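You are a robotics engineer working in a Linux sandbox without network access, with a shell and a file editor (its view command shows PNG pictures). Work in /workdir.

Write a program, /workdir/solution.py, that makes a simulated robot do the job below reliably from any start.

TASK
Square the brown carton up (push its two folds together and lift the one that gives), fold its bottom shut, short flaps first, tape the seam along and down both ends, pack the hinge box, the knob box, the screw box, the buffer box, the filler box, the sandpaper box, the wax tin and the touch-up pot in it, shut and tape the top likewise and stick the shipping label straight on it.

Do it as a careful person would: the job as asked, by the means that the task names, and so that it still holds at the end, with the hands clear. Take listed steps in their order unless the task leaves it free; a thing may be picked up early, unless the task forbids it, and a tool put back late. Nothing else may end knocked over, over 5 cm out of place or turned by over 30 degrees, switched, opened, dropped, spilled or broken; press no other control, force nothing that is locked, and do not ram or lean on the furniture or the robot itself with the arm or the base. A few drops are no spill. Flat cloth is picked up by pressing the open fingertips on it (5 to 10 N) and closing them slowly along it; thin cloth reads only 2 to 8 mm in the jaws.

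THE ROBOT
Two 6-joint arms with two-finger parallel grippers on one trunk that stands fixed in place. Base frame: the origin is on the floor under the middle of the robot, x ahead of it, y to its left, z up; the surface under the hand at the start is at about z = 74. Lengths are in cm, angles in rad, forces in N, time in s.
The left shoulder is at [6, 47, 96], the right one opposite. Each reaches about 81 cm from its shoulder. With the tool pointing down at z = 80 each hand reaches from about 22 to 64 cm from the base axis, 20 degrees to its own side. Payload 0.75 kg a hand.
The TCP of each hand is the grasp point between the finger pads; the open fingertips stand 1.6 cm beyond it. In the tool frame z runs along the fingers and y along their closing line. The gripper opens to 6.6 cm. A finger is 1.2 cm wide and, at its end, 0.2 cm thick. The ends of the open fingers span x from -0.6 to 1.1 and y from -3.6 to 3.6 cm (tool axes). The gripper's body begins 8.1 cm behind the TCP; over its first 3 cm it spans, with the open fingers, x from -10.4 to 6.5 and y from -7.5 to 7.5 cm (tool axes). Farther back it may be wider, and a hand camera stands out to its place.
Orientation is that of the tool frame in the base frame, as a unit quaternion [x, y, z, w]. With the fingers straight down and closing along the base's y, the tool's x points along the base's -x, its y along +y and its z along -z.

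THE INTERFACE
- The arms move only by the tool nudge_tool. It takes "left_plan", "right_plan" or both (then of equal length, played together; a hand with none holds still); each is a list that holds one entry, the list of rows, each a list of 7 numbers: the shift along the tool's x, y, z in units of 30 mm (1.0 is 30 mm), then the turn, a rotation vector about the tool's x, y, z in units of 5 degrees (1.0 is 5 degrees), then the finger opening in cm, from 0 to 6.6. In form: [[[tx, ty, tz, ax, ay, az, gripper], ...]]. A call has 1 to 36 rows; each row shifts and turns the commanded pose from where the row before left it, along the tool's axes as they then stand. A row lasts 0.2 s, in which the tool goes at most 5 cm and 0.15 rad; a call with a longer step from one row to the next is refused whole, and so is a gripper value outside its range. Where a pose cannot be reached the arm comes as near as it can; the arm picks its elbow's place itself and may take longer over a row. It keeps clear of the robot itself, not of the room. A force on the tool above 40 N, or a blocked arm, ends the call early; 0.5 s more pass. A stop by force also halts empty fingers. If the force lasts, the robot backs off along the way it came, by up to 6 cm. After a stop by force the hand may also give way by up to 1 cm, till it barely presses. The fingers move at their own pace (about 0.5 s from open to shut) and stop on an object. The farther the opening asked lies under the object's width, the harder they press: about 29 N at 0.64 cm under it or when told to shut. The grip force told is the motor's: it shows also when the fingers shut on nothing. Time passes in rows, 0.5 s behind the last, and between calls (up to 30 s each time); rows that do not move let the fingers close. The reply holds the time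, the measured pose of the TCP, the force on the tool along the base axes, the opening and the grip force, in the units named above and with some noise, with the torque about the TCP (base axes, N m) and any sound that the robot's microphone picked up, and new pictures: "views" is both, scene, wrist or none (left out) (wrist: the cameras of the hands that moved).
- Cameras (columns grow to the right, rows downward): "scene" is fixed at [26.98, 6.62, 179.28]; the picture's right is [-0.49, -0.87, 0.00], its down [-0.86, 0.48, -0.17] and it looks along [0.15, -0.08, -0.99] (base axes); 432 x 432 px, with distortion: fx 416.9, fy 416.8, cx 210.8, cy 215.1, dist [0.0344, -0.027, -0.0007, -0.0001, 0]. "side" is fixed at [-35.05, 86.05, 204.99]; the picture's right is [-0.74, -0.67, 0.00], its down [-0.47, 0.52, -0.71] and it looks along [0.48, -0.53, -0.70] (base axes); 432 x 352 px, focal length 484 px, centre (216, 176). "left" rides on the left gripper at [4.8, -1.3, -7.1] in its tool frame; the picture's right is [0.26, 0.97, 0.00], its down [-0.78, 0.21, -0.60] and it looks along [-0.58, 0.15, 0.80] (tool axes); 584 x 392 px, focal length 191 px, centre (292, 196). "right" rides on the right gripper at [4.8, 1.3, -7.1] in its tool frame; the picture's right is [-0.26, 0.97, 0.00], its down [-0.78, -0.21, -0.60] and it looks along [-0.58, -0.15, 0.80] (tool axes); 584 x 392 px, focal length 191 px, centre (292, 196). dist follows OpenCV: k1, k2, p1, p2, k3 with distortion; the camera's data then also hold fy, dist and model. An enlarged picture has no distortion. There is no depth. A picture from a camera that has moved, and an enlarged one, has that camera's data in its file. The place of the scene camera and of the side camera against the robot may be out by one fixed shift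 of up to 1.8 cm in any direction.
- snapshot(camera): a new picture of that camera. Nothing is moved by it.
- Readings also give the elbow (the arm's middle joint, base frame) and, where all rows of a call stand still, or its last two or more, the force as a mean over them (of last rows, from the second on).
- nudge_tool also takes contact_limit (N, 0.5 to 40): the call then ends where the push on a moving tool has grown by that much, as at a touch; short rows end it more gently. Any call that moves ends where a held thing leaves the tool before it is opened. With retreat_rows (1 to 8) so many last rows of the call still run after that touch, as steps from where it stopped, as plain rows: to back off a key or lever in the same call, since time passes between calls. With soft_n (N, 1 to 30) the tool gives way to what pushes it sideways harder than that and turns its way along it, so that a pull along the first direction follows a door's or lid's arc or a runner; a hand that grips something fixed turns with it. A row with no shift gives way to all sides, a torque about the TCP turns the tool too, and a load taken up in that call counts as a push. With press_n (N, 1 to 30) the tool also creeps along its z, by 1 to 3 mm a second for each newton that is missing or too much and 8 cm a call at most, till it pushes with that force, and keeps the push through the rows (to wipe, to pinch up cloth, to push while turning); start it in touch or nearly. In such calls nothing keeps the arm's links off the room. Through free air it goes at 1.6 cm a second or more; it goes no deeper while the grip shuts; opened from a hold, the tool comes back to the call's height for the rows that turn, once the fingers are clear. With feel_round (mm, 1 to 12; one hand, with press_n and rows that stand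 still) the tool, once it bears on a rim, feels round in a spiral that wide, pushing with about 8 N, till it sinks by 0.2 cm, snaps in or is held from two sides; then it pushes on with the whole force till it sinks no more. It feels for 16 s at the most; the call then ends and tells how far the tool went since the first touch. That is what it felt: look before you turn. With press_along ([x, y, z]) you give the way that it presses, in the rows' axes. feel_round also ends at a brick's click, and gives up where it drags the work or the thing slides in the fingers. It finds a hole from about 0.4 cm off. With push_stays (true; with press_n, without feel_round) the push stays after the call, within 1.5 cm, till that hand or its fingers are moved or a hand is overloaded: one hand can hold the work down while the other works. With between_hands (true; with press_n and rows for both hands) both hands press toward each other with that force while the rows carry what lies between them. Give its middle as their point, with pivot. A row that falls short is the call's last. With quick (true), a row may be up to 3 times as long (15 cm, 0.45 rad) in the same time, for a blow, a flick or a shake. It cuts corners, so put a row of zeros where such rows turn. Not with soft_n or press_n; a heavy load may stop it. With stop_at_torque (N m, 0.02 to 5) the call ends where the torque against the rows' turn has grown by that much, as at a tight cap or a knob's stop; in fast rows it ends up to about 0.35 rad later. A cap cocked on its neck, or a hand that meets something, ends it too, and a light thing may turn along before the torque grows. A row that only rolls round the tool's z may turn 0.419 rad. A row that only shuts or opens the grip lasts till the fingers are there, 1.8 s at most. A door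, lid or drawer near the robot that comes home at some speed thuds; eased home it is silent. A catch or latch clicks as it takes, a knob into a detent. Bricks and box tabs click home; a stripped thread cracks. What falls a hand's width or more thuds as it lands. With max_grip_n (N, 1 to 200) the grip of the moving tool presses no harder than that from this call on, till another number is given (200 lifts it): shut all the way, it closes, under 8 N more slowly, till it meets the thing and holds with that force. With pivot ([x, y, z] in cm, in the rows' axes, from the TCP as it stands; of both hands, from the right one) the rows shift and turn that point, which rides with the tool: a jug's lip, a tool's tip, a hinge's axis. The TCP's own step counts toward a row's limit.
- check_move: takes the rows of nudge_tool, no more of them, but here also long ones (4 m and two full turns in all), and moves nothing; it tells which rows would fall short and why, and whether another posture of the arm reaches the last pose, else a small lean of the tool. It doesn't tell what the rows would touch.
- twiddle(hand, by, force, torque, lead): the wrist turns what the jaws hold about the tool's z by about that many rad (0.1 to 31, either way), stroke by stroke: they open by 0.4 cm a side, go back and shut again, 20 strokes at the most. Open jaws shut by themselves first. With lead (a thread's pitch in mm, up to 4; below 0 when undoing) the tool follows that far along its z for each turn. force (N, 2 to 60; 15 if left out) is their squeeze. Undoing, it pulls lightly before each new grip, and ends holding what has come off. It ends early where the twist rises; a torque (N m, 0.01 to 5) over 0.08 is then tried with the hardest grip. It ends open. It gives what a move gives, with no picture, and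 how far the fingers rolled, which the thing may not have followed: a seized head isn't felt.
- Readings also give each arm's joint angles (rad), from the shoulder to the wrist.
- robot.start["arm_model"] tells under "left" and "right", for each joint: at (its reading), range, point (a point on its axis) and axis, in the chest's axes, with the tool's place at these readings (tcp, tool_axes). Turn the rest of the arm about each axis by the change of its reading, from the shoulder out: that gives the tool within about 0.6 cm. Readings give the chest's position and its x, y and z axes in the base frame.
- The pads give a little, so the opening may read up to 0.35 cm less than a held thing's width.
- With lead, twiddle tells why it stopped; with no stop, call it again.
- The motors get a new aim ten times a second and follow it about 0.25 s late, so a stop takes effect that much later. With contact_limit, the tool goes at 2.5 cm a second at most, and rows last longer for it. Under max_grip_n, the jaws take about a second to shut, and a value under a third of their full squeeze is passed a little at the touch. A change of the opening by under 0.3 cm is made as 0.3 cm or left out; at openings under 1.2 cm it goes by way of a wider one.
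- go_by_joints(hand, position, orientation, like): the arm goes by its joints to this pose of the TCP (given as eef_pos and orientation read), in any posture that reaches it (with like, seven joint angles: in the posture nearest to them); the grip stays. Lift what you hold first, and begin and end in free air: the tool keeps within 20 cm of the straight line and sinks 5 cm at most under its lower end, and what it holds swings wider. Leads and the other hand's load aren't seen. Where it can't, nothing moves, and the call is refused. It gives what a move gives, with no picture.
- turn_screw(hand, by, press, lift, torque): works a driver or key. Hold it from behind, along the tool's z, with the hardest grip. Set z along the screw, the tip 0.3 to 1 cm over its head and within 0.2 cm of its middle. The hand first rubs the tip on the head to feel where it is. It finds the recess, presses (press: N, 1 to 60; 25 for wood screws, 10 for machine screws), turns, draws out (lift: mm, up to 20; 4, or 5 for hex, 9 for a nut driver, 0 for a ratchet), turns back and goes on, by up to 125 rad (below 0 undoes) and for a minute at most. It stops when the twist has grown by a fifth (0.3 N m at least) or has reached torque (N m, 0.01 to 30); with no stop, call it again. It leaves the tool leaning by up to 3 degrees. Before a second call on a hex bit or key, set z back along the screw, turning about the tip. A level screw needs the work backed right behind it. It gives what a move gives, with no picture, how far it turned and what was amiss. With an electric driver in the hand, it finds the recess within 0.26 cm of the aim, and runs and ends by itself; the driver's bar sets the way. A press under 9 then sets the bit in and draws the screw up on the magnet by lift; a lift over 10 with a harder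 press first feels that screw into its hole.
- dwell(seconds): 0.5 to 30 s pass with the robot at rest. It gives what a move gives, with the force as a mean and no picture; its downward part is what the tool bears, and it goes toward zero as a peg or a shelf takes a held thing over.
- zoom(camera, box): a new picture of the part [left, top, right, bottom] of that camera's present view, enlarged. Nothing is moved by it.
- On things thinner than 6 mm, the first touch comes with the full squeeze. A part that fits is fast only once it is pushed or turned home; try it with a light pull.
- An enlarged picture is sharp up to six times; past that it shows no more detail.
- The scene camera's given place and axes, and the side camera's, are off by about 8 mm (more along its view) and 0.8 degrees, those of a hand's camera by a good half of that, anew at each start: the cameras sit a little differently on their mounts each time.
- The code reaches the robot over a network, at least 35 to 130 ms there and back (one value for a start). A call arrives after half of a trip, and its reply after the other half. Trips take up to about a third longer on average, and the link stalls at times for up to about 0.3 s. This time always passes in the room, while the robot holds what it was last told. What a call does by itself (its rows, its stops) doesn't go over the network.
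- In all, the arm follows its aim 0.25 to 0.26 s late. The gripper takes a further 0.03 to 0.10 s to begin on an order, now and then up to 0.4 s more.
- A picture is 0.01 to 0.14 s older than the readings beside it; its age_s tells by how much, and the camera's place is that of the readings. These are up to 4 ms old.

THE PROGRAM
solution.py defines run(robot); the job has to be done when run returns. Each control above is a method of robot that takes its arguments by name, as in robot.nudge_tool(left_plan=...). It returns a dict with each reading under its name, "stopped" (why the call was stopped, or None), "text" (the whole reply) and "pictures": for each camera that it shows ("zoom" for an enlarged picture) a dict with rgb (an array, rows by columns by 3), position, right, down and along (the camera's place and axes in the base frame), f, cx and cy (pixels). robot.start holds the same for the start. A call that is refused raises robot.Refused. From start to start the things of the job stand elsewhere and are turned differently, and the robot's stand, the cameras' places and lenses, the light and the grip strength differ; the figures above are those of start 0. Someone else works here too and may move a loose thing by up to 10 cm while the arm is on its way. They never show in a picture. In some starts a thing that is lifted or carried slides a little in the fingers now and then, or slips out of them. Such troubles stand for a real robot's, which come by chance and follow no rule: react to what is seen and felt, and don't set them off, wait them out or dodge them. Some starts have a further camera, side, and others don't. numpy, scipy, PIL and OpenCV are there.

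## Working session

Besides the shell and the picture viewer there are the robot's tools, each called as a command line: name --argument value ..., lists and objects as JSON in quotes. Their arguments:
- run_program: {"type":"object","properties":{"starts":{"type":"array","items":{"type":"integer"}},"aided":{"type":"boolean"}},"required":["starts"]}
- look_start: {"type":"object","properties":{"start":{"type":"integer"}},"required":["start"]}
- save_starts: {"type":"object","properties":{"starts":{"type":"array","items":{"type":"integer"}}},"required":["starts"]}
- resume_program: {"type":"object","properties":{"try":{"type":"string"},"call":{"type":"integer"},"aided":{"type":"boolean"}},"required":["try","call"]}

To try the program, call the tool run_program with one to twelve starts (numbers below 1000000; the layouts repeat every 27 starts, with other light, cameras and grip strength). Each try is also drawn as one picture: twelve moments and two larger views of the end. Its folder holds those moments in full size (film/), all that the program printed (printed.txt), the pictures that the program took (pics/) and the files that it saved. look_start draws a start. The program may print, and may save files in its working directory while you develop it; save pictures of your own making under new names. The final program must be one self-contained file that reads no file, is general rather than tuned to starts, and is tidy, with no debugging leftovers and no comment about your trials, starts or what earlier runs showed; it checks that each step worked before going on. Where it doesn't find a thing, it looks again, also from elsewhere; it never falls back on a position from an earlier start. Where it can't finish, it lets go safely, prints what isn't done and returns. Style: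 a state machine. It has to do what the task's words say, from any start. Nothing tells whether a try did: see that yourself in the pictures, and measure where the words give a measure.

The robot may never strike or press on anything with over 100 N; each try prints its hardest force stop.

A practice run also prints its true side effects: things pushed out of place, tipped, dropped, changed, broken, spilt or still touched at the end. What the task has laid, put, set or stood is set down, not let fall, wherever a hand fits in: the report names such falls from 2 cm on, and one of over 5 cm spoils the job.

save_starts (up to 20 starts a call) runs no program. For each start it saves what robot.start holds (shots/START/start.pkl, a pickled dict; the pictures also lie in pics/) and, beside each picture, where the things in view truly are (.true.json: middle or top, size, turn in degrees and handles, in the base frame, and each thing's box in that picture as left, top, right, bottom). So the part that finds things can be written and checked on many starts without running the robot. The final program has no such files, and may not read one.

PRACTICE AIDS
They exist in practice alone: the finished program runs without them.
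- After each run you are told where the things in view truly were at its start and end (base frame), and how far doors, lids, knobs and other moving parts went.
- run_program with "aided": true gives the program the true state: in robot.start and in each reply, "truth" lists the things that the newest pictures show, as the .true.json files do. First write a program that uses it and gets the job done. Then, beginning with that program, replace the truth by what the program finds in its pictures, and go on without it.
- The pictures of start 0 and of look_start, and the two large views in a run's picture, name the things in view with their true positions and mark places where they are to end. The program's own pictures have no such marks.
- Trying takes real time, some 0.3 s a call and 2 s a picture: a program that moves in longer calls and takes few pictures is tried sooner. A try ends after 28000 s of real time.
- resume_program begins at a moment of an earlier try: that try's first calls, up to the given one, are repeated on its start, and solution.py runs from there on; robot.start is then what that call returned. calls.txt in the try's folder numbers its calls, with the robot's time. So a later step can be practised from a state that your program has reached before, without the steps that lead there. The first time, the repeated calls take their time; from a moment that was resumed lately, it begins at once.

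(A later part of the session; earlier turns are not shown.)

```bash
cd /workdir; ls; ls runs | tail -5; cat src/a_base.py
```

```text
__pycache__
ba.py
cal.py
dry.py
exp
geo.py
h1.py
lag.py
lag2.py
lag3.py
lay.py
lg.py
mk.sh
pics
rect.py
res.py
runs
shots
solution.py
src
start0
tools.py
v
053_start2
054_start2
055_start2
056_start2
057_start2
"""Square up, tape, pack, seal and label the brown carton. Lengths in cm, base frame."""
import re

import cv2
import numpy as np
from scipy.ndimage import map_coordinates
from scipy.spatial.transform import Rotation

LEFT, RIGHT = "left", "right"
SIDE = {LEFT: -1, RIGHT: 1}
TABLE = 74.0
TIP = 1.6
OPEN = 6.6


class Trouble(Exception):
    """A step that could not be done or did not work."""


# ---------------------------------------------------------------- geometry

def vec(*values):
    return np.array(values, float)


EX, EY, EZ = np.eye(3)


def unit(v):
    return np.asarray(v, float) / np.linalg.norm(v)


def turn(axis, degrees):
    return cv2.Rodrigues(unit(axis) * np.radians(degrees))[0]


def rx(degrees):
    c, s = np.cos(np.radians(degrees)), np.sin(np.radians(degrees))
    return np.array([[1, 0, 0], [0, c, -s], [0, s, c]])


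def ry(degrees):
    c, s = np.cos(np.radians(degrees)), np.sin(np.radians(degrees))
    return np.array([[c, 0, s], [0, 1, 0], [-s, 0, c]])


def rz(degrees):
    c, s = np.cos(np.radians(degrees)), np.sin(np.radians(degrees))
    return np.array([[c, -s, 0], [s, c, 0], [0, 0, 1]])


def sind(degrees):
    return np.sin(np.radians(degrees))


def cosd(degrees):
    return np.cos(np.radians(degrees))


def heading(v):
    return np.degrees(np.arctan2(v[1], v[0]))


def wrap(degrees, period=360):
    return (degrees + period / 2) % period - period / 2


def rotvec(R):
    return Rotation.from_matrix(R).as_rotvec()


def from_rotvec(v):
    return cv2.Rodrigues(np.array(v, float))[0]


def axes(z, x):
    """The rotation with this z axis whose x axis is nearest to x."""
    z = unit(z)
    x = unit(np.asarray(x, float) - z * np.dot(x, z))
    return np.c_[x, np.cross(z, x), z]


DOWN = axes(-EZ, -EX)


class Pose:
    def __init__(self, p=(0, 0, 0), R=np.eye(3)):
        self.p, self.R = np.array(p, float), np.array(R, float)

    def __matmul__(self, other):
        if isinstance(other, Pose):
            return Pose(self.p + self.R @ other.p, self.R @ other.R)
        return np.asarray(other, float) @ self.R.T + self.p

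    def __add__(self, shift):
        return Pose(self.p + shift, self.R)

    def inv(self):
        return Pose(-self.R.T @ self.p, self.R.T)

    def ahead(self, cm):
        return self + self.R[:, 2] * cm

    def toward(self, other, part):
        return Pose(self.p + (other.p - self.p) * part, self.R @ from_rotvec(rotvec(self.R.T @ other.R) * part))

    def gap(self, other):
        """Distance in cm and angle in degrees to the other pose."""
        cosine = np.clip((np.trace(self.R.T @ other.R) - 1) / 2, -1, 1)
        return np.linalg.norm(self.p - other.p), np.degrees(np.arccos(cosine))


def tip_at(point, R):
    """The tool pose that has its fingertips at the point."""
    return Pose(point, R).ahead(-TIP)


def on_table(x, y, yaw):
    return Pose((x, y, TABLE), rz(yaw))


# ---------------------------------------------------------------- kinematics (joint angles in degrees)

UPPER_ARM = vec(6, 0, 30)
FOREARM, HAND = 30.0, 20.0
JOINT_LOW = vec(-175, -104, 2, -175, -105, -175)
JOINT_HIGH = vec(175, 70, 178, 175, 126, 175)
FLANGE = np.array([[0, 0, 1], [0, 1, 0], [-1, 0, 0.0]])


def shoulder(hand):
    return vec(6, -47 * SIDE[hand], 96)


def chain(hand, q):
    """Elbow, wrist and tool pose at these joint angles."""
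    s = SIDE[hand]
    upper = rz(s * q[0]) @ ry(q[1])
    fore = upper @ ry(q[2] - 90)
    elbow = shoulder(hand) + upper @ UPPER_ARM
    wrist = elbow + fore[:, 0] * FOREARM
    last = fore @ rx(s * q[3]) @ ry(q[4]) @ rx(s * q[5])
    return elbow, wrist, Pose(wrist + last[:, 0] * HAND, last @ FLANGE)


def forward(hand, q):
    return chain(hand, q)[2]


def postures(hand, pose):
    """Both wrist postures for a tool pose, and how many cm of stretch the arm has to spare."""
    s = SIDE[hand]
    w = pose.p - pose.R[:, 2] * HAND - shoulder(hand)
    d, upper = np.linalg.norm(w), np.linalg.norm(UPPER_ARM)
    bend = np.arctan2(UPPER_ARM[0], UPPER_ARM[2])
    lift = np.arccos(np.clip((upper ** 2 + d * d - FOREARM ** 2) / (2 * upper * d), -1, 1))
    fold = np.arccos(np.clip((d * d - upper ** 2 - FOREARM ** 2) / (2 * upper * FOREARM), -1, 1))
    arm = np.degrees([s * np.arctan2(w[1], w[0]), np.arctan2(np.hypot(w[0], w[1]), w[2]) - lift - bend, fold + bend])
    M = (rz(s * arm[0]) @ ry(arm[1] + arm[2] - 90)).T @ pose.R @ FLANGE.T
    found = [np.r_[arm, np.degrees([s * np.arctan2(f * M[1, 0], -f * M[2, 0]), f * np.arccos(np.clip(M[0, 0], -1, 1)),
                                    s * np.arctan2(f * M[0, 1], f * M[0, 2])])] for f in (1, -1)]
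    return found, upper + FOREARM - d


def inverse(hand, pose, near):
    """The joint angles for a tool pose that continue from `near`."""
    found = [near + wrap(q - near) for q in postures(hand, pose)[0]]
    return min(found, key=lambda q: np.abs(q - near).sum())


def slack(q):
    """Degrees left to the nearest joint limit, the stretched elbow counting as one."""
    return min((q - JOINT_LOW).min(), (JOINT_HIGH - q).min(), q[2] - 28)


def sag_and_friction(hand, q):
    """By how many degrees gravity pulls the joints off their command and friction holds them back."""
    elbow, wrist, tool = chain(hand, q)
    outward = rz(SIDE[hand] * q[0])[:, 0]
    load = (0.5 * elbow + 0.6 * wrist + 0.3 * tool.p - 1.4 * shoulder(hand)) @ outward / 50
    return vec(0, 1.16 * load - 0.4, 0, 0, 0.1, 0), vec(0.15, 0.33 + 0.79 * abs(load), 0.55, 0.3, 0.3, 0.3)


# ---------------------------------------------------------------- motion

class Arm:
    """One arm: its calibration, where it is and what it has been told."""

    def __init__(self, hand, reading):
        self.hand = hand
        self.offsets = np.zeros(6)
        self.mount = Pose()
        self.way = np.zeros(6)
        self.bias = np.zeros(6)
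        self.traits = np.tile(vec(0, 1), (6, 1))
        self.doubt = np.tile(np.diag([0.2, 0.3]) ** 2, (6, 1, 1))
        self.read(reading)
        self.grip = min(OPEN, self.opening)
        self.command = self.reported
        self.aim = self.joints.copy()

    def read(self, reading):
        name = self.hand + "_"
        self.joints = np.degrees(np.array(reading[name + "joint angles"])[[0, 1, 3, 4, 5, 6]])
        self.reported = Pose(reading[name + "eef_pos"], Rotation.from_quat(reading[name + "orientation"]).as_matrix())
        self.opening = reading[name + "opening"]
        self.force = np.array(reading[name + "force"])

    @property
    def q(self):
        return self.joints + self.offsets

    @property
    def pose(self):
        """Where the tool truly is."""
        return forward(self.hand, self.q)

    @property
    def goal(self):
        """Where the tool was last sent."""
        return forward(self.hand, self.aim + self.offsets)

    @property
    def tip(self):
        return self.pose.ahead(TIP).p

    def lag(self, q):
        """How far the joints rest from their command, given the way they last moved."""
        sag, friction = sag_and_friction(self.hand, q)
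        return sag + self.traits[:, 0] - self.way * friction * self.traits[:, 1]

    def learn(self):
        """After a move through free air: refines each joint's sag and friction."""
        friction = sag_and_friction(self.hand, self.joints)[1]
        for j, miss in enumerate(self.joints - self.aim + self.bias):
            if abs(self.way[j]) == 1 and abs(miss) < 1.3:
                row = vec(1, -self.way[j] * friction[j])
                gain = self.doubt[j] @ row / (row @ self.doubt[j] @ row + 0.25 ** 2)
                self.traits[j] += gain * miss
                self.doubt[j] += np.diag([0.04, 0.02]) ** 2 - np.outer(gain, row @ self.doubt[j])

    def resting_command(self):
        """The command under which the arm would rest where it is."""
        return forward(self.hand, self.joints - self.lag(self.joints))

    def commands(self, path):
        """Tool commands that lead the joints along a path of true joint angles, in spite of friction."""
        poses = []
        for q in path:
            q = q - self.offsets
            self.way = np.clip(self.way + (q - self.aim) / 0.15, -1, 1)
            self.bias *= np.exp(-np.abs(q - self.aim).max() / 25)
            self.aim = q
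            poses.append(forward(self.hand, q - self.lag(q) - self.bias))
        return poses


class Motion:
    """Moves one or both hands along paths of true tool poses."""

    def __init__(self, robot):
        self.robot = robot
        self.reply = robot.start
        self.arms = {hand: Arm(hand, robot.start) for hand in SIDE}

    def take(self, reply):
        self.reply = reply
        for arm in self.arms.values():
            arm.read(reply)
        return reply

    def play(self, commands, **options):
        """Sends tool commands row by row; returns why the robot stopped, or None."""
        rows = {hand: [] for hand in commands}
        ends = {hand: [self.arms[hand].command] for hand in commands}
        for step in zip(*commands.values()):
            gaps = [ends[hand][-1].gap(pose) for hand, pose in zip(commands, step)]
            parts = int(max(max(cm / 4.8, angle / 8.3) for cm, angle in gaps)) + 1
            for hand, pose in zip(commands, step):
                first = ends[hand][-1]
                for k in range(1, parts + 1):
                    ends[hand].append(first.toward(pose, k / parts))
                    change = ends[hand][-2].inv() @ ends[hand][-1]
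                    rows[hand].append([*(change.p / 3), *(np.degrees(rotvec(change.R)) / 5), self.arms[hand].grip])
        count = len(next(iter(rows.values())))
        size = -(-count // -(-count // 36))
        for first in range(0, count, size):
            plans = {hand + "_plan": [np.array(rows[hand][first:first + size]).tolist()] for hand in rows}
            reply = self.take(self.robot.nudge_tool(**plans, **options))
            short = re.search(r".*out of reach.*", reply["text"])
            stopped = reply["stopped"] or short and short.group()
            if stopped:
                self.resume(stopped, {hand: poses[first:first + size + 1] for hand, poses in ends.items()})
                return stopped
        for hand in commands:
            self.arms[hand].command = ends[hand][-1]
        return None

    def resume(self, why, ends):
        """Finds where the commands stand after a stop."""
        row = re.search(r"row (\d+)", why)
        for hand, poses in ends.items():
            arm = self.arms[hand]
            k = min(int(row.group(1)), len(poses) - 1) if row else 0
            arm.command = arm.reported
            if "out of reach" in why:
                arm.command = arm.resting_command() if hand + " hand out of reach" in self.reply["text"] else poses[k]
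            elif row and "row's line" in why:
                way = poses[k].p - poses[k - 1].p
                arm.command = poses[k]
                if np.linalg.norm(way) > 0.02:
                    arm.command = poses[k] + unit(way) * (unit(way) @ (arm.reported.p - poses[k].p))
            arm.aim = arm.joints.copy()

    def trace(self, paths, free=True, **options):
        """Follows paths of true joint angles, one row for each entry; `free` if nothing pushes back."""
        joints = np.stack([np.vstack([self.arms[hand].aim + self.arms[hand].offsets, path])
                           for hand, path in paths.items()])
        parts = np.ceil(np.abs(np.diff(joints, axis=1)).max(axis=(0, 2)) / 11 + 1e-6).astype(int)
        stopped = self.play({hand: self.arms[hand].commands(
            [q for a, b, n in zip(path, path[1:], parts) for q in np.linspace(a, b, n + 1)[1:]])
            for hand, path in zip(paths, joints)}, **options)
        if free and not stopped:
            for hand in paths:
                self.arms[hand].learn()
        return stopped

    def move(self, speed=3.0, spin=7.0, **options):
        """Goes straight through the tool poses given as left= and right=, at `speed` cm a row."""
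        legs = {hand: options.pop(hand) for hand in SIDE if hand in options}
        legs = {hand: [self.arms[hand].goal] + ([way] if isinstance(way, Pose) else list(way))
                for hand, way in legs.items()}
        paths = {hand: [self.arms[hand].aim + self.arms[hand].offsets] for hand in legs}
        for k in range(max(map(len, legs.values())) - 1):
            pairs = {hand: (way[min(k, len(way) - 1)], way[min(k + 1, len(way) - 1)]) for hand, way in legs.items()}
            gaps = [a.gap(b) for a, b in pairs.values()]
            count = max(1, int(np.ceil(max(max(cm / speed, angle / spin) for cm, angle in gaps) - 1e-3)))
            for hand, (a, b) in pairs.items():
                for i in range(1, count + 1):
                    paths[hand].append(inverse(hand, a.toward(b, i / count), paths[hand][-1]))
        return self.trace({hand: path[1:] for hand, path in paths.items()}, **options)

    def swing(self, **options):
        """Goes by the joints to the true joint angles given as left= and right=."""
        goals = {hand: options.pop(hand) for hand in SIDE if hand in options}
        starts = {hand: self.arms[hand].aim + self.arms[hand].offsets for hand in goals}
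        count = max(int(np.max(np.abs(goals[hand] - starts[hand]) / vec(4, 4, 5, 7, 7, 8))) + 1 for hand in goals)
        return self.trace({hand: np.linspace(starts[hand], goals[hand], count + 1)[1:] for hand in goals}, **options)

    def settle(self, *hands, within=0.25, tries=3):
        """In free air: takes out what is left between each tool and its goal."""
        for _ in range(tries):
            commands = {}
            for hand in hands:
                arm = self.arms[hand]
                cm, angle = arm.pose.gap(arm.goal)
                error = arm.joints - arm.aim
                if cm > 1.5 or angle > 3:
                    arm.command = arm.resting_command()
                    arm.bias = np.zeros(6)
                elif cm > within or angle > 5 * within:
                    arm.bias = np.clip(arm.bias + 0.8 * error, -2, 2)
                else:
                    continue
                arm.way = np.where(np.abs(error) > 0.3, -0.8 * np.sign(error), arm.way)
                commands[hand] = arm.commands([arm.aim + arm.offsets] * 2)
            if not commands:
                return
            self.play(commands)

    def jaws(self, rows=3, **options):
        """Sets the finger openings given as left= and right=."""
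        hands = [hand for hand in SIDE if hand in options]
        for hand in hands:
            self.arms[hand].grip = options.pop(hand)
        return self.play({hand: [self.arms[hand].command] * rows for hand in hands}, **options)
```

```bash
cd /workdir; cat src/b_shapes.py; cat src/dev.py; cat exp/g.py; tail -3 runs/057_start2/calls.txt
```

```text
# ---------------------------------------------------------------- shapes

LONG, WIDE, HIGH, FLAP = 12.15, 8.65, 5.05, 8.5


class Block:
    """An upright or tilted box, for keeping clear of it."""

    def __init__(self, name, pose, half):
        self.name, self.pose, self.half = name, pose, np.array(half, float)

    def distance(self, points):
        out = np.abs(self.pose.inv() @ points) - self.half
        return np.linalg.norm(np.maximum(out, 0), axis=-1) + np.minimum(out.max(axis=-1), 0)


def lofted(*sections):
    """Points on a body given by cross-sections (z, x low, x high, y low, y high)."""
    sections = np.array(sections, float)
    points = []
    for a, b in zip(sections, sections[1:]):
        for z, x0, x1, y0, y1 in np.linspace(a, b, int(np.abs(b - a).max() / 1.2) + 2):
            points += [(x, y, z) for x in np.linspace(x0, x1, int((x1 - x0) / 1.3) + 2)
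                       for y in np.linspace(y0, y1, int((y1 - y0) / 1.3) + 2)]
    return np.unique(np.round(points, 2), axis=0)


FINGER = lofted((TIP, -0.4, 0.9, 0, 0.15), (-4, -2.4, 2.6, 0.45, 2.4), (-5.5, -2.9, 2.9, 0.55, 2.6), (-7.5, -2, 2, 0.7, 2.6))
BODY = {"rail": lofted((-7.5, -2, 2, -7.6, 7.6), (-10.3, -2.4, 2.4, -7.6, 7.6)),
        "wrist": lofted((-8.8, -3.9, 3.2, -2.2, 2.2), (-13.6, -3.9, 3, -2.5, 2.5), (-22, -3, 3, -3, 3)),
        "housing": lofted((-9.7, -10.4, -10, -2.3, 2.3), (-11.4, -11.4, -4, -2.3, 2.3),
                          (-12.3, -11.8, -4, -2.3, 2.3), (-14.2, -8.2, -4, -2.3, 2.3)),
        "camera": lofted((-7, 3, 6.1, -2.4, 2.4), (-9.2, 3, 6.1, -2.4, 2.4))}


def fingers(opening):
    one = FINGER + EY * opening / 2
    return np.vstack([one, one * vec(1, -1, 1)])


def flap_pose(top, end, side, degrees):
    """Frame on the hinge of the flap at an end or a side (-1 or 1): z along the flap, x out of its outer face."""
    hinge = Pose(vec(side * WIDE, end * LONG, 0.3 * abs(side)), rz(heading((side, end))))
    return top @ hinge @ Pose(R=ry(-degrees))


def carton_blocks(top, short=(0, 0), long=(0, 0)):
    """Walls and upper flaps of the squared carton; `top` lies in its mouth with y along the seam."""
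    blocks = []
    for (end, side), degrees in zip(((-1, 0), (1, 0), (0, -1), (0, 1)), (*short, *long)):
        width = LONG if side else WIDE - 0.4
        name = f"{'long' if side else 'short'} {end + side:+d}"
        blocks.append(Block("wall " + name, flap_pose(top, end, side, 0).ahead(-HIGH), (0.15, width, HIGH)))
        blocks.append(Block("flap " + name, flap_pose(top, end, side, degrees).ahead(FLAP / 2), (0.15, width, FLAP / 2)))
    return blocks


ROLLER, ROLLER_RADIUS = vec(14.1, -5.15, 0), 1.2
ROLL, ROLL_RADIUS = vec(3.85, 0.7, 0), 5.3
GUN = np.vstack([[ROLL + ROLL_RADIUS * rz(a)[:, 0] + z * EZ for a in range(0, 360, 12) for z in (-2.9, 0, 2.5)],
                 [vec(x, -1.7 + y, z) for x in np.arange(-14.4, -1.5, 1.2) for y in (-1.1, 1.1) for z in (-1.7, 1.7)]])


# ---- development helpers
import pickle, time, os
import sys,types
_mod=types.ModuleType('devmod'); sys.modules['devmod']=_mod
for _k,_v in list(globals().items()):
    if isinstance(_v,type) and _v.__module__==__name__: _v.__module__='devmod'; setattr(_mod,_k,_v)
np.set_printoptions(precision=2,suppress=True,linewidth=200)
DRY=bool(os.environ.get('DRY'))
LOG=open('log.txt','w',buffering=1)
def say(*a): print(*a,file=LOG)
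CAL={2:(vec(-0.74,-0.03,0.66,2.06,-1.1,0.43),vec(0.83,1.08,-0.31,-3.9,-0.82,3.78))}
class Rec:
    def __init__(s,robot):
        s.r=robot; s.start=robot.start; s.Refused=robot.Refused; s.n=0; s.truth={}; s.calls=[]; s.see(robot.start)
    def see(s,r):
        for t in r.get('truth') or []: s.truth[t['name']]=dict(t,n=s.n)
    def __getattr__(s,name):
        f=getattr(s.r,name)
        def g(**k):
            r=f(**k); s.n+=1; s.see(r); return r
        return g
def parts(arm):
    f=fingers(arm.grip); d=dict(BODY,finger=f[f[:,2]<-.5])
    if getattr(arm,'held',None) is not None: d['held']=arm.held
    return d
class DevMotion(Motion):
    world=None
    def trace(s,paths,**o):
        w=[]
        for h,p in paths.items():
            p=np.array(p); sl=[slack(q) for q in p]; k=int(np.argmin(sl))
            if sl[k]<3 or p[:,2].max()>163: w.append('%s slack %.0f at %d/%d q=%s'%(h,sl[k],k,len(p),np.round(p[k])))
            if np.abs(p[:,4]).min()<12: w.append('%s singular %.0f'%(h,np.abs(p[:,4]).min()))
        if DRY:
            n=len(p); low={}
            for k in range(n):
                W=[Block('slab',Pose((0,0,70)),(15.5,70,13.5)),Block('table',Pose((70,0,70)),(48,100,4))]+(s.world(k/max(n-1,1)) if callable(s.world) else s.world or [])
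                pts={}
                for h,a in s.arms.items():
                    P=forward(h,paths[h][k]) if h in paths else a.goal
                    pts[h]={nm:P@x for nm,x in parts(a).items()}
                    if h in paths:
                        for nm,x in pts[h].items():
                            for B in W:
                                d=B.distance(x).min()
                                if d<low.get((h,nm,B.name),(.6,))[0]: low[h,nm,B.name]=(d,k)
                from scipy.spatial import cKDTree
                for nm,x in pts[LEFT].items():
                    for n2,y in pts[RIGHT].items():
                        if np.linalg.norm(x.mean(0)-y.mean(0))<25:
                            d=cKDTree(x).query(y)[0].min()
                            if d<low.get(('hands',nm,n2),(1.5,))[0]: low['hands',nm,n2]=(d,k)
            w+=['%s %s/%s %.1f at %d/%d'%(*key,*v,n) for key,v in low.items()]
        if w: say('  WARN','; '.join(w))
        return super().trace(paths,**o)
    def play(s,commands,**o):
        if DRY:
            for h in commands:
                a=s.arms[h]; a.joints=a.aim.copy(); a.command=commands[h][-1]; a.reported=forward(h,a.joints); a.opening=a.grip
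            s.robot.n+=1; say(s.robot.n,*['%s tip %s q %s'%(h[0],np.round(s.arms[h].tip,1),np.round(s.arms[h].q).astype(int)) for h in commands]); return
        r=super().play(commands,**o)
        t=''
        for h in commands:
            a=s.arms[h]; t+=' %s tip %s err %s F %s g %.2f'%(h[0],np.round(a.tip,1),np.round(a.pose.p-a.goal.p,1),np.round(a.force).astype(int),a.opening)
            s.robot.calls.append(dict(n=s.robot.n,h=h,q=a.joints,qc=inverse(h,a.command,a.joints),aim=a.aim,way=a.way.copy(),F=a.force,g=a.opening,stop=r,bias=a.bias.copy()))
        extra=[l for l in s.reply['text'].split('\n') if not re.match(r'(left|right)_(eef_pos|orientation|force|wrist_torque|opening|gripper_force|joint angles|elbow):|chest|clock|stops so|(left|right) joints allow',l)]
        say(s.robot.n,s.reply['clock'],re.sub(r'\[ +','[',re.sub(' +',' ',t)),*extra)
        s.dump()
        if r and 'row\'s line' not in r and getattr(s,'strict',True): raise Trouble(r)
        return r
    def dump(s):
        with open('state.pkl','ab') as f: pickle.dump((s.robot.n,{h:dict(vars(a)) for h,a in s.arms.items()},getattr(s,'extra',None)),f)
        pickle.dump(s.robot.calls,open('calls.pkl','wb'))
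class _U(pickle.Unpickler):
    def find_class(s,m,n): return globals()[n] if n in globals() and not m.startswith('numpy') else super().find_class(m,n)
def restore(m,run,n):
    f=open('/workdir/runs/%s/state.pkl'%run,'rb'); best=None
    try:
        while 1:
            e=_U(f).load()
            if e[0]<=n: best=e
    except EOFError: pass
    for h,d in best[1].items(): vars(m.arms[h]).update(d)
    m.robot.n=n; m.extra=best[2]
def angles(m):
    t=m.robot.truth; n=m.robot.n
    say('   ',' | '.join('%s %.0f'%(k.replace('brown carton ',''),v['now']) for k,v in sorted(t.items()) if 'now' in v and v['n']==n),
        *['%s %s yaw %s tilt %s'%(k,t[k]['centre'],t[k]['yaw'],t[k]['tilt']) for k in('brown carton','red tape gun') if k in t and t[k]['n']==n])
def look(m,P=None,half=25,cam='scene'):
    if DRY: return
    if cam=='side' and cam not in m.sc: return
    if P is None: r=m.robot.snapshot(camera=cam)
    else:
        sc=m.sc[cam]; q=np.array(P)-sc['position']; d=q@sc['along']; u=sc['cx']+sc['f']*(q@sc['right'])/d; v=sc['cy']+sc['f']*(q@sc['down'])/d; w=sc['f']*half/d
        H,W=sc['rgb'].shape[:2]; w=min(w,H/2); u=np.clip(u,w,W-w); v=np.clip(v,w,H-w)
        r=m.robot.zoom(camera=cam,box=[int(u-w),int(v-w),int(u+w),int(v+w)])
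    angles(m); return r
def begin(robot,start,run=None,n=0):
    m=DevMotion(Rec(robot)); m.sc=pickle.load(open('/workdir/shots/%d/start.pkl'%start,'rb'))['pictures']
    if run:
        restore(m,run,n)
        if not DRY: m.take(robot.start) if 'clock' in robot.start else 0
    else:
        for h,o in zip((LEFT,RIGHT),CAL[start]): m.arms[h].offsets=o
    if DRY: robot.m=m
    return m,m.arms[LEFT],m.arms[RIGHT]
def series(m,key,waits,cam='scene'):
    if DRY: return
    out=[]; clock=m.reply['clock']
    for w in waits:
        if w: clock=m.robot.dwell(seconds=w)['clock']
        r=m.robot.snapshot(camera=cam); clock+=.13
        out.append('%.1f:'%clock+'/'.join('%.0f'%t['now'] for k in key for t in r['truth'] if t['name']=='brown carton '+k))
    say('series',key,*out)
HOLD=Pose((-4.6,-1.7,-.7),axes((.78,0,-.625),(.6,0,.8)))
def gun(C,y,z,theta,x=0):
    """roller centre at (x,y,z) of C, handle theta from the vertical toward +y"""
    Rg=rx(-theta)@np.c_[-EZ,-EY,-EX]
    return C@Pose(vec(x,y,z)-Rg@ROLLER,Rg)@HOLD
def endtool(h,t): s=SIDE[h]; return axes((0,s*sind(t),-cosd(t)),(0,-s,0))
def carton(m,guess,side=1):
    if DRY: return guess
    t=m.robot.truth['brown carton']; R=rz(t['yaw']+90); R=R if R[:,0]@guess.R[:,0]>0 else R@rz(180)
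    C=Pose(np.r_[(t['centre']+R[:,0]*8.6*side)[:2],guess.p[2]],R)
    say('   carton',C.p,heading(R[:,0])); return C
def truegun(m):
    G=m.arms[RIGHT].pose@HOLD.inv()
    if DRY: return G
    t=m.robot.truth['red tape gun']; d=unit(np.array(t['centre'])-t['handles'][0])
    z=unit(G.R[:,2]-d*(d@G.R[:,2])); return Pose(t['centre'],axes(z,turn(z,-10.36)@d))
def through(*ws): return {h:[w[h] for w in ws] for h in SIDE}
def shortflaps(m,C,hold=27):
    def short(h,a,off=0,roll=0):
        s=SIDE[h]; t=np.interp(a,[0,70,90,150,170],[65,30,30,10,6])
        return tip_at(flap_pose(C,-s,0,a)@vec(.3+off,0,4.5)+C.R[:,0]*roll,C.R@ry(-8*roll)@endtool(h,t)@rz(s*90*roll))
    def both(angs,**k): return {h:[short(h,a,**k) for a in angs] for h in SIDE}
    for a in m.arms.values(): a.grip=6.4
    m.world=carton_blocks(C)
    m.swing(**{h:postures(h,short(h,0,off=3)+vec(0,0,7))[0][0] for h in SIDE})
    m.move(**both([0],off=3)); m.world=carton_blocks(C,(180,180))[4:]
    m.move(**both([0],off=-.5),speed=1,free=False)
    look(m,C.p,22)
    m.move(**both(range(20,81,10)),speed=1.2,free=False)
    look(m,C.p,22)
    for a in m.arms.values(): a.grip=0
    m.move(**through(*[{h:short(h,80,roll=r) for h in SIDE} for r in np.linspace(0,1,13)]),free=False)
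    m.move(**both(range(80,161,10),roll=1),speed=1.5,free=False)
    look(m,C.p,22)
    if not DRY: m.robot.dwell(seconds=hold)
    m.move(**both(range(160,79,-10),roll=1),speed=1.5)
    m.move(**{h:a.goal+C.R@vec(0,-3*SIDE[h],9) for h,a in m.arms.items()})
def longflaps(m,C,hold=15):
    E={LEFT:1,RIGHT:-1}
    def long(h,b,off=0,r=6.8,y=0,up=0):
        s=SIDE[h]; e=E[h]; lean=np.interp(b,[0,60],[20,0])
        return tip_at(flap_pose(C,0,e,b)@vec(.8+off,0,r)+C.R@vec(0,-s*y,up),C.R@ry(e*lean)@endtool(h,42+b*.1))
    def both(*ks): return {h:[long(h,**k) for k in ks] for h in SIDE}
    m.world=carton_blocks(C,(90,90))
    m.move(**both(dict(b=0,off=2,up=7,y=6),dict(b=0,off=2)))
    m.world=lambda t:carton_blocks(C,(90,90),(90*t,90*t))
    m.move(**both(*[dict(b=b) for b in range(0,91,10)]),speed=1.2,free=False)
    look(m,C.p,22)
    if not DRY: m.robot.dwell(seconds=hold)
    m.world=lambda t:carton_blocks(C,(90,90),(min(90,120-60*t),)*2)
    m.move(**both(*[dict(b=b) for b in range(90,39,-10)]+[dict(b=40,up=5,y=6)]),speed=2)
def backframe(m,guess):
    if DRY: return guess,0
    t=m.robot.truth; c=t['brown carton']; R=rz(c['yaw']+90); R=R if R[:,0]@guess.R[:,0]>0 else R@rz(180)
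    w=max([(t[k]['n'],f(t[k]['now'])) for k,f in(('brown carton right wall',float),('brown carton left wall',float),('brown carton back wall',lambda v:180-v)) if k in t])[1]
    C=Pose(np.r_[(c['centre']+R@vec(17.3*sind(w)-8.65,-17.3*cosd(w),0))[:2],guess.p[2]],R)
    say('   backframe',C.p,heading(R[:,0]),'wall',w); return C,90-w
def endframe(C,h,shear=0):
    """on the hinge of this hand's short flap: y inward, x toward the housing side"""
    s=SIDE[h]
    return C@Pose((8.65,-s*12.15,0),rz(-shear))@Pose((-8.65,0,0),rz(0 if s>0 else 180))
def pusher(E,w,z,x=2.5,lean=10,gap=6.4):
    return E@tip_at((x,w-gap/2,z),ry(-lean)@DOWN)
ARC=[(6*sind(a)-.3*cosd(a),6*cosd(a)+.2*sind(a)) for a in range(0,61,10)]+[(5.3,2),(5.3,1),(5.2,0),(4.8,-1),(4.2,-2),(3.6,-2.5)]
def longpusher(C,h,b,off=0,r=6.3,up=0,y=0):
    e=-SIDE[h]; F=flap_pose(C,0,e,b); t,g=(45,np.interp(b,[0,80],[-28,0])) if h==LEFT else (33,0)
    return tip_at(F@vec(.5+off,0,r)+C.R@vec(0,y,up),turn(F.R[:,0],g)@C.R@rz(0 if e<0 else 180)@ry(-t)@DOWN)
def heard(m,word): return len(re.findall(r'\b'+word+r'\b',' '.join(l for l in m.reply['text'].split('\n') if 'heard' in l)))
def tape(m,C,off=(-.3,-.6,.7)):
    L,R=m.arms.values(); n=[0]
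    def g(y,z,th): return gun(C,y+off[1],z+off[2],th,x=off[0])
    def see(y,cam='scene'):
        look(m,C@vec(0,y,0),14,cam)
        if not DRY and m.robot.truth['red tape gun']['n']==m.robot.n: say('    roller',C.inv()@truegun(m)@ROLLER)
    def go(*way,speed=.8,spin=5):
        m.move(right=[g(*w) for w in way],speed=speed,spin=spin,free=False); n[0]+=1 if DRY else heard(m,'rip')
    def stick(k,y,z,th,nrm,d):
        for more,along in((0,0),(.4,0),(.8,0),(.8,.9),(.8,-.9),(1.3,0)):
            go((y-nrm[0]*(d+more)+nrm[1]*along,z-nrm[1]*(d+more)-nrm[0]*along,th))
            if n[0]>=k: return d+more
        see(y); raise Trouble('cell %d'%k)
    m.world=None
    go((-15.3,-4,-40),speed=2)
    d=stick(1,-13.6,-4,-40,(-1,0),.9)
    go((-14,-3,-40),(-14,-.5,-40)); stick(2,-13.6,-.5,-40,(-1,0),d)
    go((-14.5,0,-40),(-14.5,3.3,-28),(-10.8,3.3,-15),speed=1.4); d=1.2
    for k in range(8):
        if k==5:
            m.move(left=[L.goal+vec(0,0,5),L.goal+vec(0,0,7)+C.R@vec(3,2,0),longpusher(C,LEFT,90,3,r=3,y=0)]); n[0]+=0 if DRY else heard(m,'rip')
            m.move(left=longpusher(C,LEFT,90,-2.8,r=3,y=0),speed=1,free=False)
        d=stick(3+k,-10.5+3*k+(.5 if k else -.3),1.5,-15+k*k*.6,(0,1),d)
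    see(8)
    go((11.5,2.5,25),(15,2.5,50),(14.7,-.7,58),speed=1.4)
    d=stick(11,13.6,-.7,58,(1,0),.9); see(10)
    go((13.8,-1,58),(13.8,-3.6,58)); d=stick(12,13.6,-3.6,58,(1,0),d); see(10)
    for th in(45,38,30):
        go((13.6-d,-3.8,th))
        if DRY or heard(m,'snap'): break
    see(10)
    go((16,-4,th),(16,4,20),speed=1.5)
166 332.6 s nudge_tool
167 332.8 s zoom
168 332.9 s zoom
```

```bash
cd /workdir; cat exp/e1.py; echo ------; cat exp/e3.py; echo -----; cat exp/e17.py; echo ------; cat exp/e20.py; echo -----; cat exp/e21.py; echo ------; cat exp/e24.py; echo -----; cat exp/e6.py
```

```text
def run(robot):
    m,L,R=begin(robot,2)
    K=on_table(41,-3.5,0); c=K@vec(0,-6,8)
    RL=K.R@rx(-28)@DOWN; RR=K.R@rx(15)@DOWN
    L.grip=R.grip=0
    A=K@vec(2,12,.3); B=K@vec(0,-12,.3); C=K@vec(0,-29,.4)
    m.move(left=tip_at(A+vec(0,1.2,12),RL),right=tip_at(C+vec(0,-1.5,12),RR),speed=4)
    m.move(left=tip_at(A+vec(0,1.2,3),RL),right=tip_at(C+vec(0,-1.5,3),RR))
    m.settle(LEFT,RIGHT)
    m.move(left=tip_at(A+vec(0,1.2,0),RL),right=tip_at(C+vec(0,-1.5,0),RR),speed=1)
    look(m,c,32)
    m.move(left=tip_at(A+vec(0,0,0),RL),right=tip_at(C+vec(0,.6,0),RR),speed=.5)
    look(m,c,32)
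    def arc(a,r=16.4): return tip_at(B+K.R@vec(0,-r*cosd(a),r*sind(a)),K.R@rx(15+a*.45)@DOWN)
    for a0,a1 in((0,15),(15,45),(45,70)):
        m.move(right=[arc(a) for a in np.arange(a0+3,a1+1,3)],speed=1.5)
        look(m,c,32)
------
def run(robot):
    m,L,R=begin(robot,2,'016_start2',41)
    K=on_table(40.9,-10.2,-1); c=K@vec(0,0,8)
    B=K@vec(0,-12,.3)
    RL=K.R@rx(-40)@DOWN
    P=K@vec(2,12.3,0)
    def fork(a,r=17.,back=0):
        C=B+K.R@vec(0,-r*cosd(a),r*sind(a)); Rr=K.R@rx(np.interp(a,[45,90,150],[55,30,10]))@DOWN
        return Pose(C,Rr).ahead(-back+np.interp(a,[45,90,150],[.3,.6,-.3]))
    R.grip=3
    m.move(left=[tip_at(P+vec(0,3,3),RL),tip_at(P+vec(0,1,2),RL),tip_at(P+vec(0,1,-.3),RL)],right=[R.goal+vec(0,-12,0),fork(45,back=8),fork(45,back=3)])
    m.move(left=tip_at(P+vec(0,0,-.3),RL),right=fork(45),speed=1)
    look(m,c,32)
    m.move(right=[fork(a) for a in np.arange(45,91,5)],speed=1.5)
    look(m,c,32)
    m.move(left=[L.goal+vec(0,4,6),L.goal+vec(-5,20,20)])
    look(m,c,32)
    m.move(right=[fork(a) for a in np.arange(90,151,5)],speed=1.5)
    look(m,c,32)
    m.move(right=[fork(a) for a in np.arange(150,89,-5)]+[fork(90,back=4)],speed=1.5)
    look(m,c,32)
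    series(m,['left wall'],[2,10])
-----
def run(robot):
    m,L,R=begin(robot,2,'025_start2',56)
    W=Pose((36,-10,92.6),rz(45)); c=W.p
    S=Pose((41-5.05,-15.6,90.7-8.65),rz(-1)@ry(-90))
    pinch=Pose((8.65,1,7.4),endtool(LEFT,35))
    bent=flap_pose(Pose(),0,1,-12)@flap_pose(Pose(),0,1,0).inv()@pinch; pinch=Pose(pinch.p,bent.R)
    mid=Pose((0,0,-5.05))
    m.world=carton_blocks(S)
    L.grip=4
    m.move(right=[R.goal+vec(0,-10,5),Pose((35,-42,100),DOWN)])
    m.swing(left=postures(LEFT,(S@pinch).ahead(-8)+vec(0,0,6))[0][0])
    m.move(left=S@pinch+vec(-4,2,0.3)); m.settle(LEFT)
    m.move(left=S@pinch,speed=1.5)
    m.jaws(left=0,rows=4); m.world=None
    look(m,c,28)
    A=S@mid+vec(0,0,10); B=W@mid+vec(0,0,5)
    def at(M): return M@mid.inv()@bent
    m.move(left=at(A),speed=1.5,free=False)
    look(m,c,28)
    m.move(left=[at(A.toward(B,t)) for t in np.linspace(.1,1,10)],speed=2,spin=5,free=False)
    look(m,c,28)
    m.move(left=W@bent,speed=1,free=False)
    look(m,c,28)
    m.move(left=W@pinch,speed=1,free=False); m.jaws(left=3)
    m.move(left=L.goal.ahead(-6))
    look(m,c,28); carton(m,W)
------
def run(robot):
    m,L,R=begin(robot,2,'044_start2',69)
    C=Pose((34.2,-8.6,92.6),rz(44)); c=C.p
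    look(m,c,24); C,sh=backframe(m,C)
    E=endframe(C,RIGHT,sh); E0=endframe(C,RIGHT)
    R.grip=6.4; m.world=carton_blocks(C)
    m.move(right=[pusher(E,-3,14)+vec(0,0,2),pusher(E,-2.5,6)])
    m.world=[b for b in carton_blocks(C) if 'flap short' not in b.name]
    P=[pusher(E.toward(E0,min(1,k/6)),w,z) for k,(w,z) in enumerate(ARC)]
    for part in (P[:4],P[4:7],P[7:10],P[10:]):
        m.move(right=part,speed=1,free=False); look(m,c,20)
    m.jaws(right=0,rows=5); look(m,c,20)
    C,sh=backframe(m,C)
    m.jaws(left=3); E=endframe(C,LEFT)
    m.move(left=L.goal.ahead(-6)); L.grip=6.4
    m.swing(left=postures(LEFT,pusher(E,-3,14))[0][0]); m.move(left=pusher(E,-2.5,6))
    look(m,c,20)
    P=[pusher(E,w,z) for w,z in ARC]
    for part in (P[:4],P[4:10],P[10:]):
        m.move(left=part,speed=1,free=False); look(m,c,20)
    m.jaws(left=0,rows=5); look(m,c,20)
-----
def run(robot):
    m,L,R=begin(robot,2,'048_start2',94)
    C=Pose((33.1,-8.9,92.6),rz(50)); W=Pose((35.3,-8,92.6),rz(55)); c=W.p
    m.strict=False
    m.jaws(left=4); E=endframe(C,LEFT)
    m.move(left=pusher(E,2.4,-4.3,gap=4,lean=15),speed=1,free=False); look(m,c,20)
    m.jaws(left=0,rows=5); look(m,c,20)
    grips={h:C.inv()@a.goal for h,a in m.arms.items()}
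    m.move(**{h:W@g+vec(0,0,.8) for h,g in grips.items()},speed=1,free=False); look(m,c,20)
    m.move(**{h:W@g for h,g in grips.items()},speed=1,free=False); look(m,c,20)
    m.strict=False
    m.jaws(left=5,right=5); m.strict=True
    m.move(**{h:[a.goal+vec(0,0,4),a.goal+W.R@vec(0,-3*SIDE[h],15)] for h,a in m.arms.items()},speed=2,free=False)
    look(m,c,24); C=carton(m,W); L.grip=R.grip=6.4
    m.world=carton_blocks(C,(90,90))
    m.swing(**{h:postures(h,longpusher(C,h,0,3,up=5,y=-9*SIDE[h]))[0][0] for h in SIDE})
    m.move(**{h:longpusher(C,h,0,1.5) for h in SIDE}); m.world=None
    for bs in((0,15,30,45),(60,75,90,95)):
        m.move(**{h:[longpusher(C,h,b) for b in bs] for h in SIDE},speed=1.2,free=False); look(m,c,22)
    if not DRY: m.robot.dwell(seconds=10)
    m.move(**{h:[longpusher(C,h,b) for b in (75,60,45)]+[longpusher(C,h,40,1,up=5,y=-7*SIDE[h])] for h in SIDE},speed=2,free=False)
    look(m,c,22); C=carton(m,W)
    G=Pose((44.9,-46.1,76.9),rz(10)); R.grip=5; L.grip=6.6
    m.world=carton_blocks(C,(90,90),(49,49))
    g=G@Pose((-4.1,-1.7,-.55),DOWN@rz(180))
    def hold(z,y=7): return C@tip_at((0,y,z),endtool(LEFT,35))
    m.swing(left=postures(LEFT,hold(11))[0][0],right=postures(RIGHT,g+vec(0,0,16))[0][0])
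    m.move(right=g+vec(0,0,5),left=hold(8))
    m.world=carton_blocks(C,(90,90),(90,90))
    m.move(right=g,left=hold(-1.2),speed=1,free=False)
    m.jaws(right=0,rows=5)
    m.move(right=[g+vec(-4,-1,12),g+vec(-4,-1,24)],speed=1.2,free=False); R.held=HOLD.inv()@GUN
    m.swing(right=postures(RIGHT,gun(C,-18,-3,-25))[0][0],free=False); m.settle(RIGHT)
    look(m,c+C.R@vec(0,-12,3),22); C=carton(m,C); say(C.inv()@truegun(m)@ROLLER)
------
def run(robot):
    m,L,R=begin(robot,2,'050_start2',126)
    C=Pose((34.85,-7.04,92.6),rz(54)); c=C.p
    m.move(left=L.goal+vec(0,0,-.6),free=False)
    tape(m,C)
    G=Pose((44.9,-46.1,76.9),rz(10))
    g=G@Pose((-4.1,-1.7,-.55),DOWN@rz(180))
    m.world=carton_blocks(C,(90,90),(90,90))
    m.move(left=[L.goal+vec(0,0,5),L.goal+vec(-5,12,12)],right=[gun(C,0,5,0),gun(C,-16,5,-10)],free=False)
    m.swing(right=postures(RIGHT,g+vec(-4,-1,20))[0][0],free=False); m.world=None; R.held=None
    look(m,G.p+vec(0,0,8),22)
    m.move(right=[g+vec(0,0,11.5),g+vec(-2.2,0,8),g+vec(-3.7,0,4),g+vec(-4,0,0)],speed=1,free=False)
    look(m,G.p+vec(0,0,8),22)
    m.jaws(right=5); m.move(right=R.goal+vec(0,0,15))
    look(m,G.p+vec(0,0,8),22); look(m,c,22); carton(m,C)
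-----
def run(robot):
    m,L,R=begin(robot,2,'025_start2',56)
    C=Pose((41,-11.8,82.5),rz(-1)); c=C.p+vec(0,0,6)
    def hands(C,gap,shear=0):
        return {h:C@tip_at((0,-s*(12.2+gap)-.5,2.2+s*shear),axes((0,s,0),-EZ)) for h,s in SIDE.items()}
    def through(*ws): return {h:[w[h] for w in ws] for h in SIDE}
    for h in SIDE: say(postures(h,hands(C,2)[h]))
    L.grip=R.grip=6.4
    m.move(**through(hands(C+vec(0,0,10),5),hands(C,3)))
    m.settle(LEFT,RIGHT)
    m.move(**hands(C,-1.2),speed=.7)
    look(m,c,32)
    C1=Pose((40,-10,92),C.R)
    m.move(**hands(C1,-1.2),speed=1.5)
    look(m,c,32)
    m.move(**through(*[hands(Pose(C1.p,C.R@ry(a)),-1.2) for a in range(5,91,5)]),speed=1.5)
    look(m,c,32)
    C2=Pose((40,-10,87.5),C.R@ry(90))
    m.move(**hands(C2,-1.2),speed=.7)
    look(m,c,32)
    m.move(**hands(C2,4),speed=.7)
    look(m,c,32)
```

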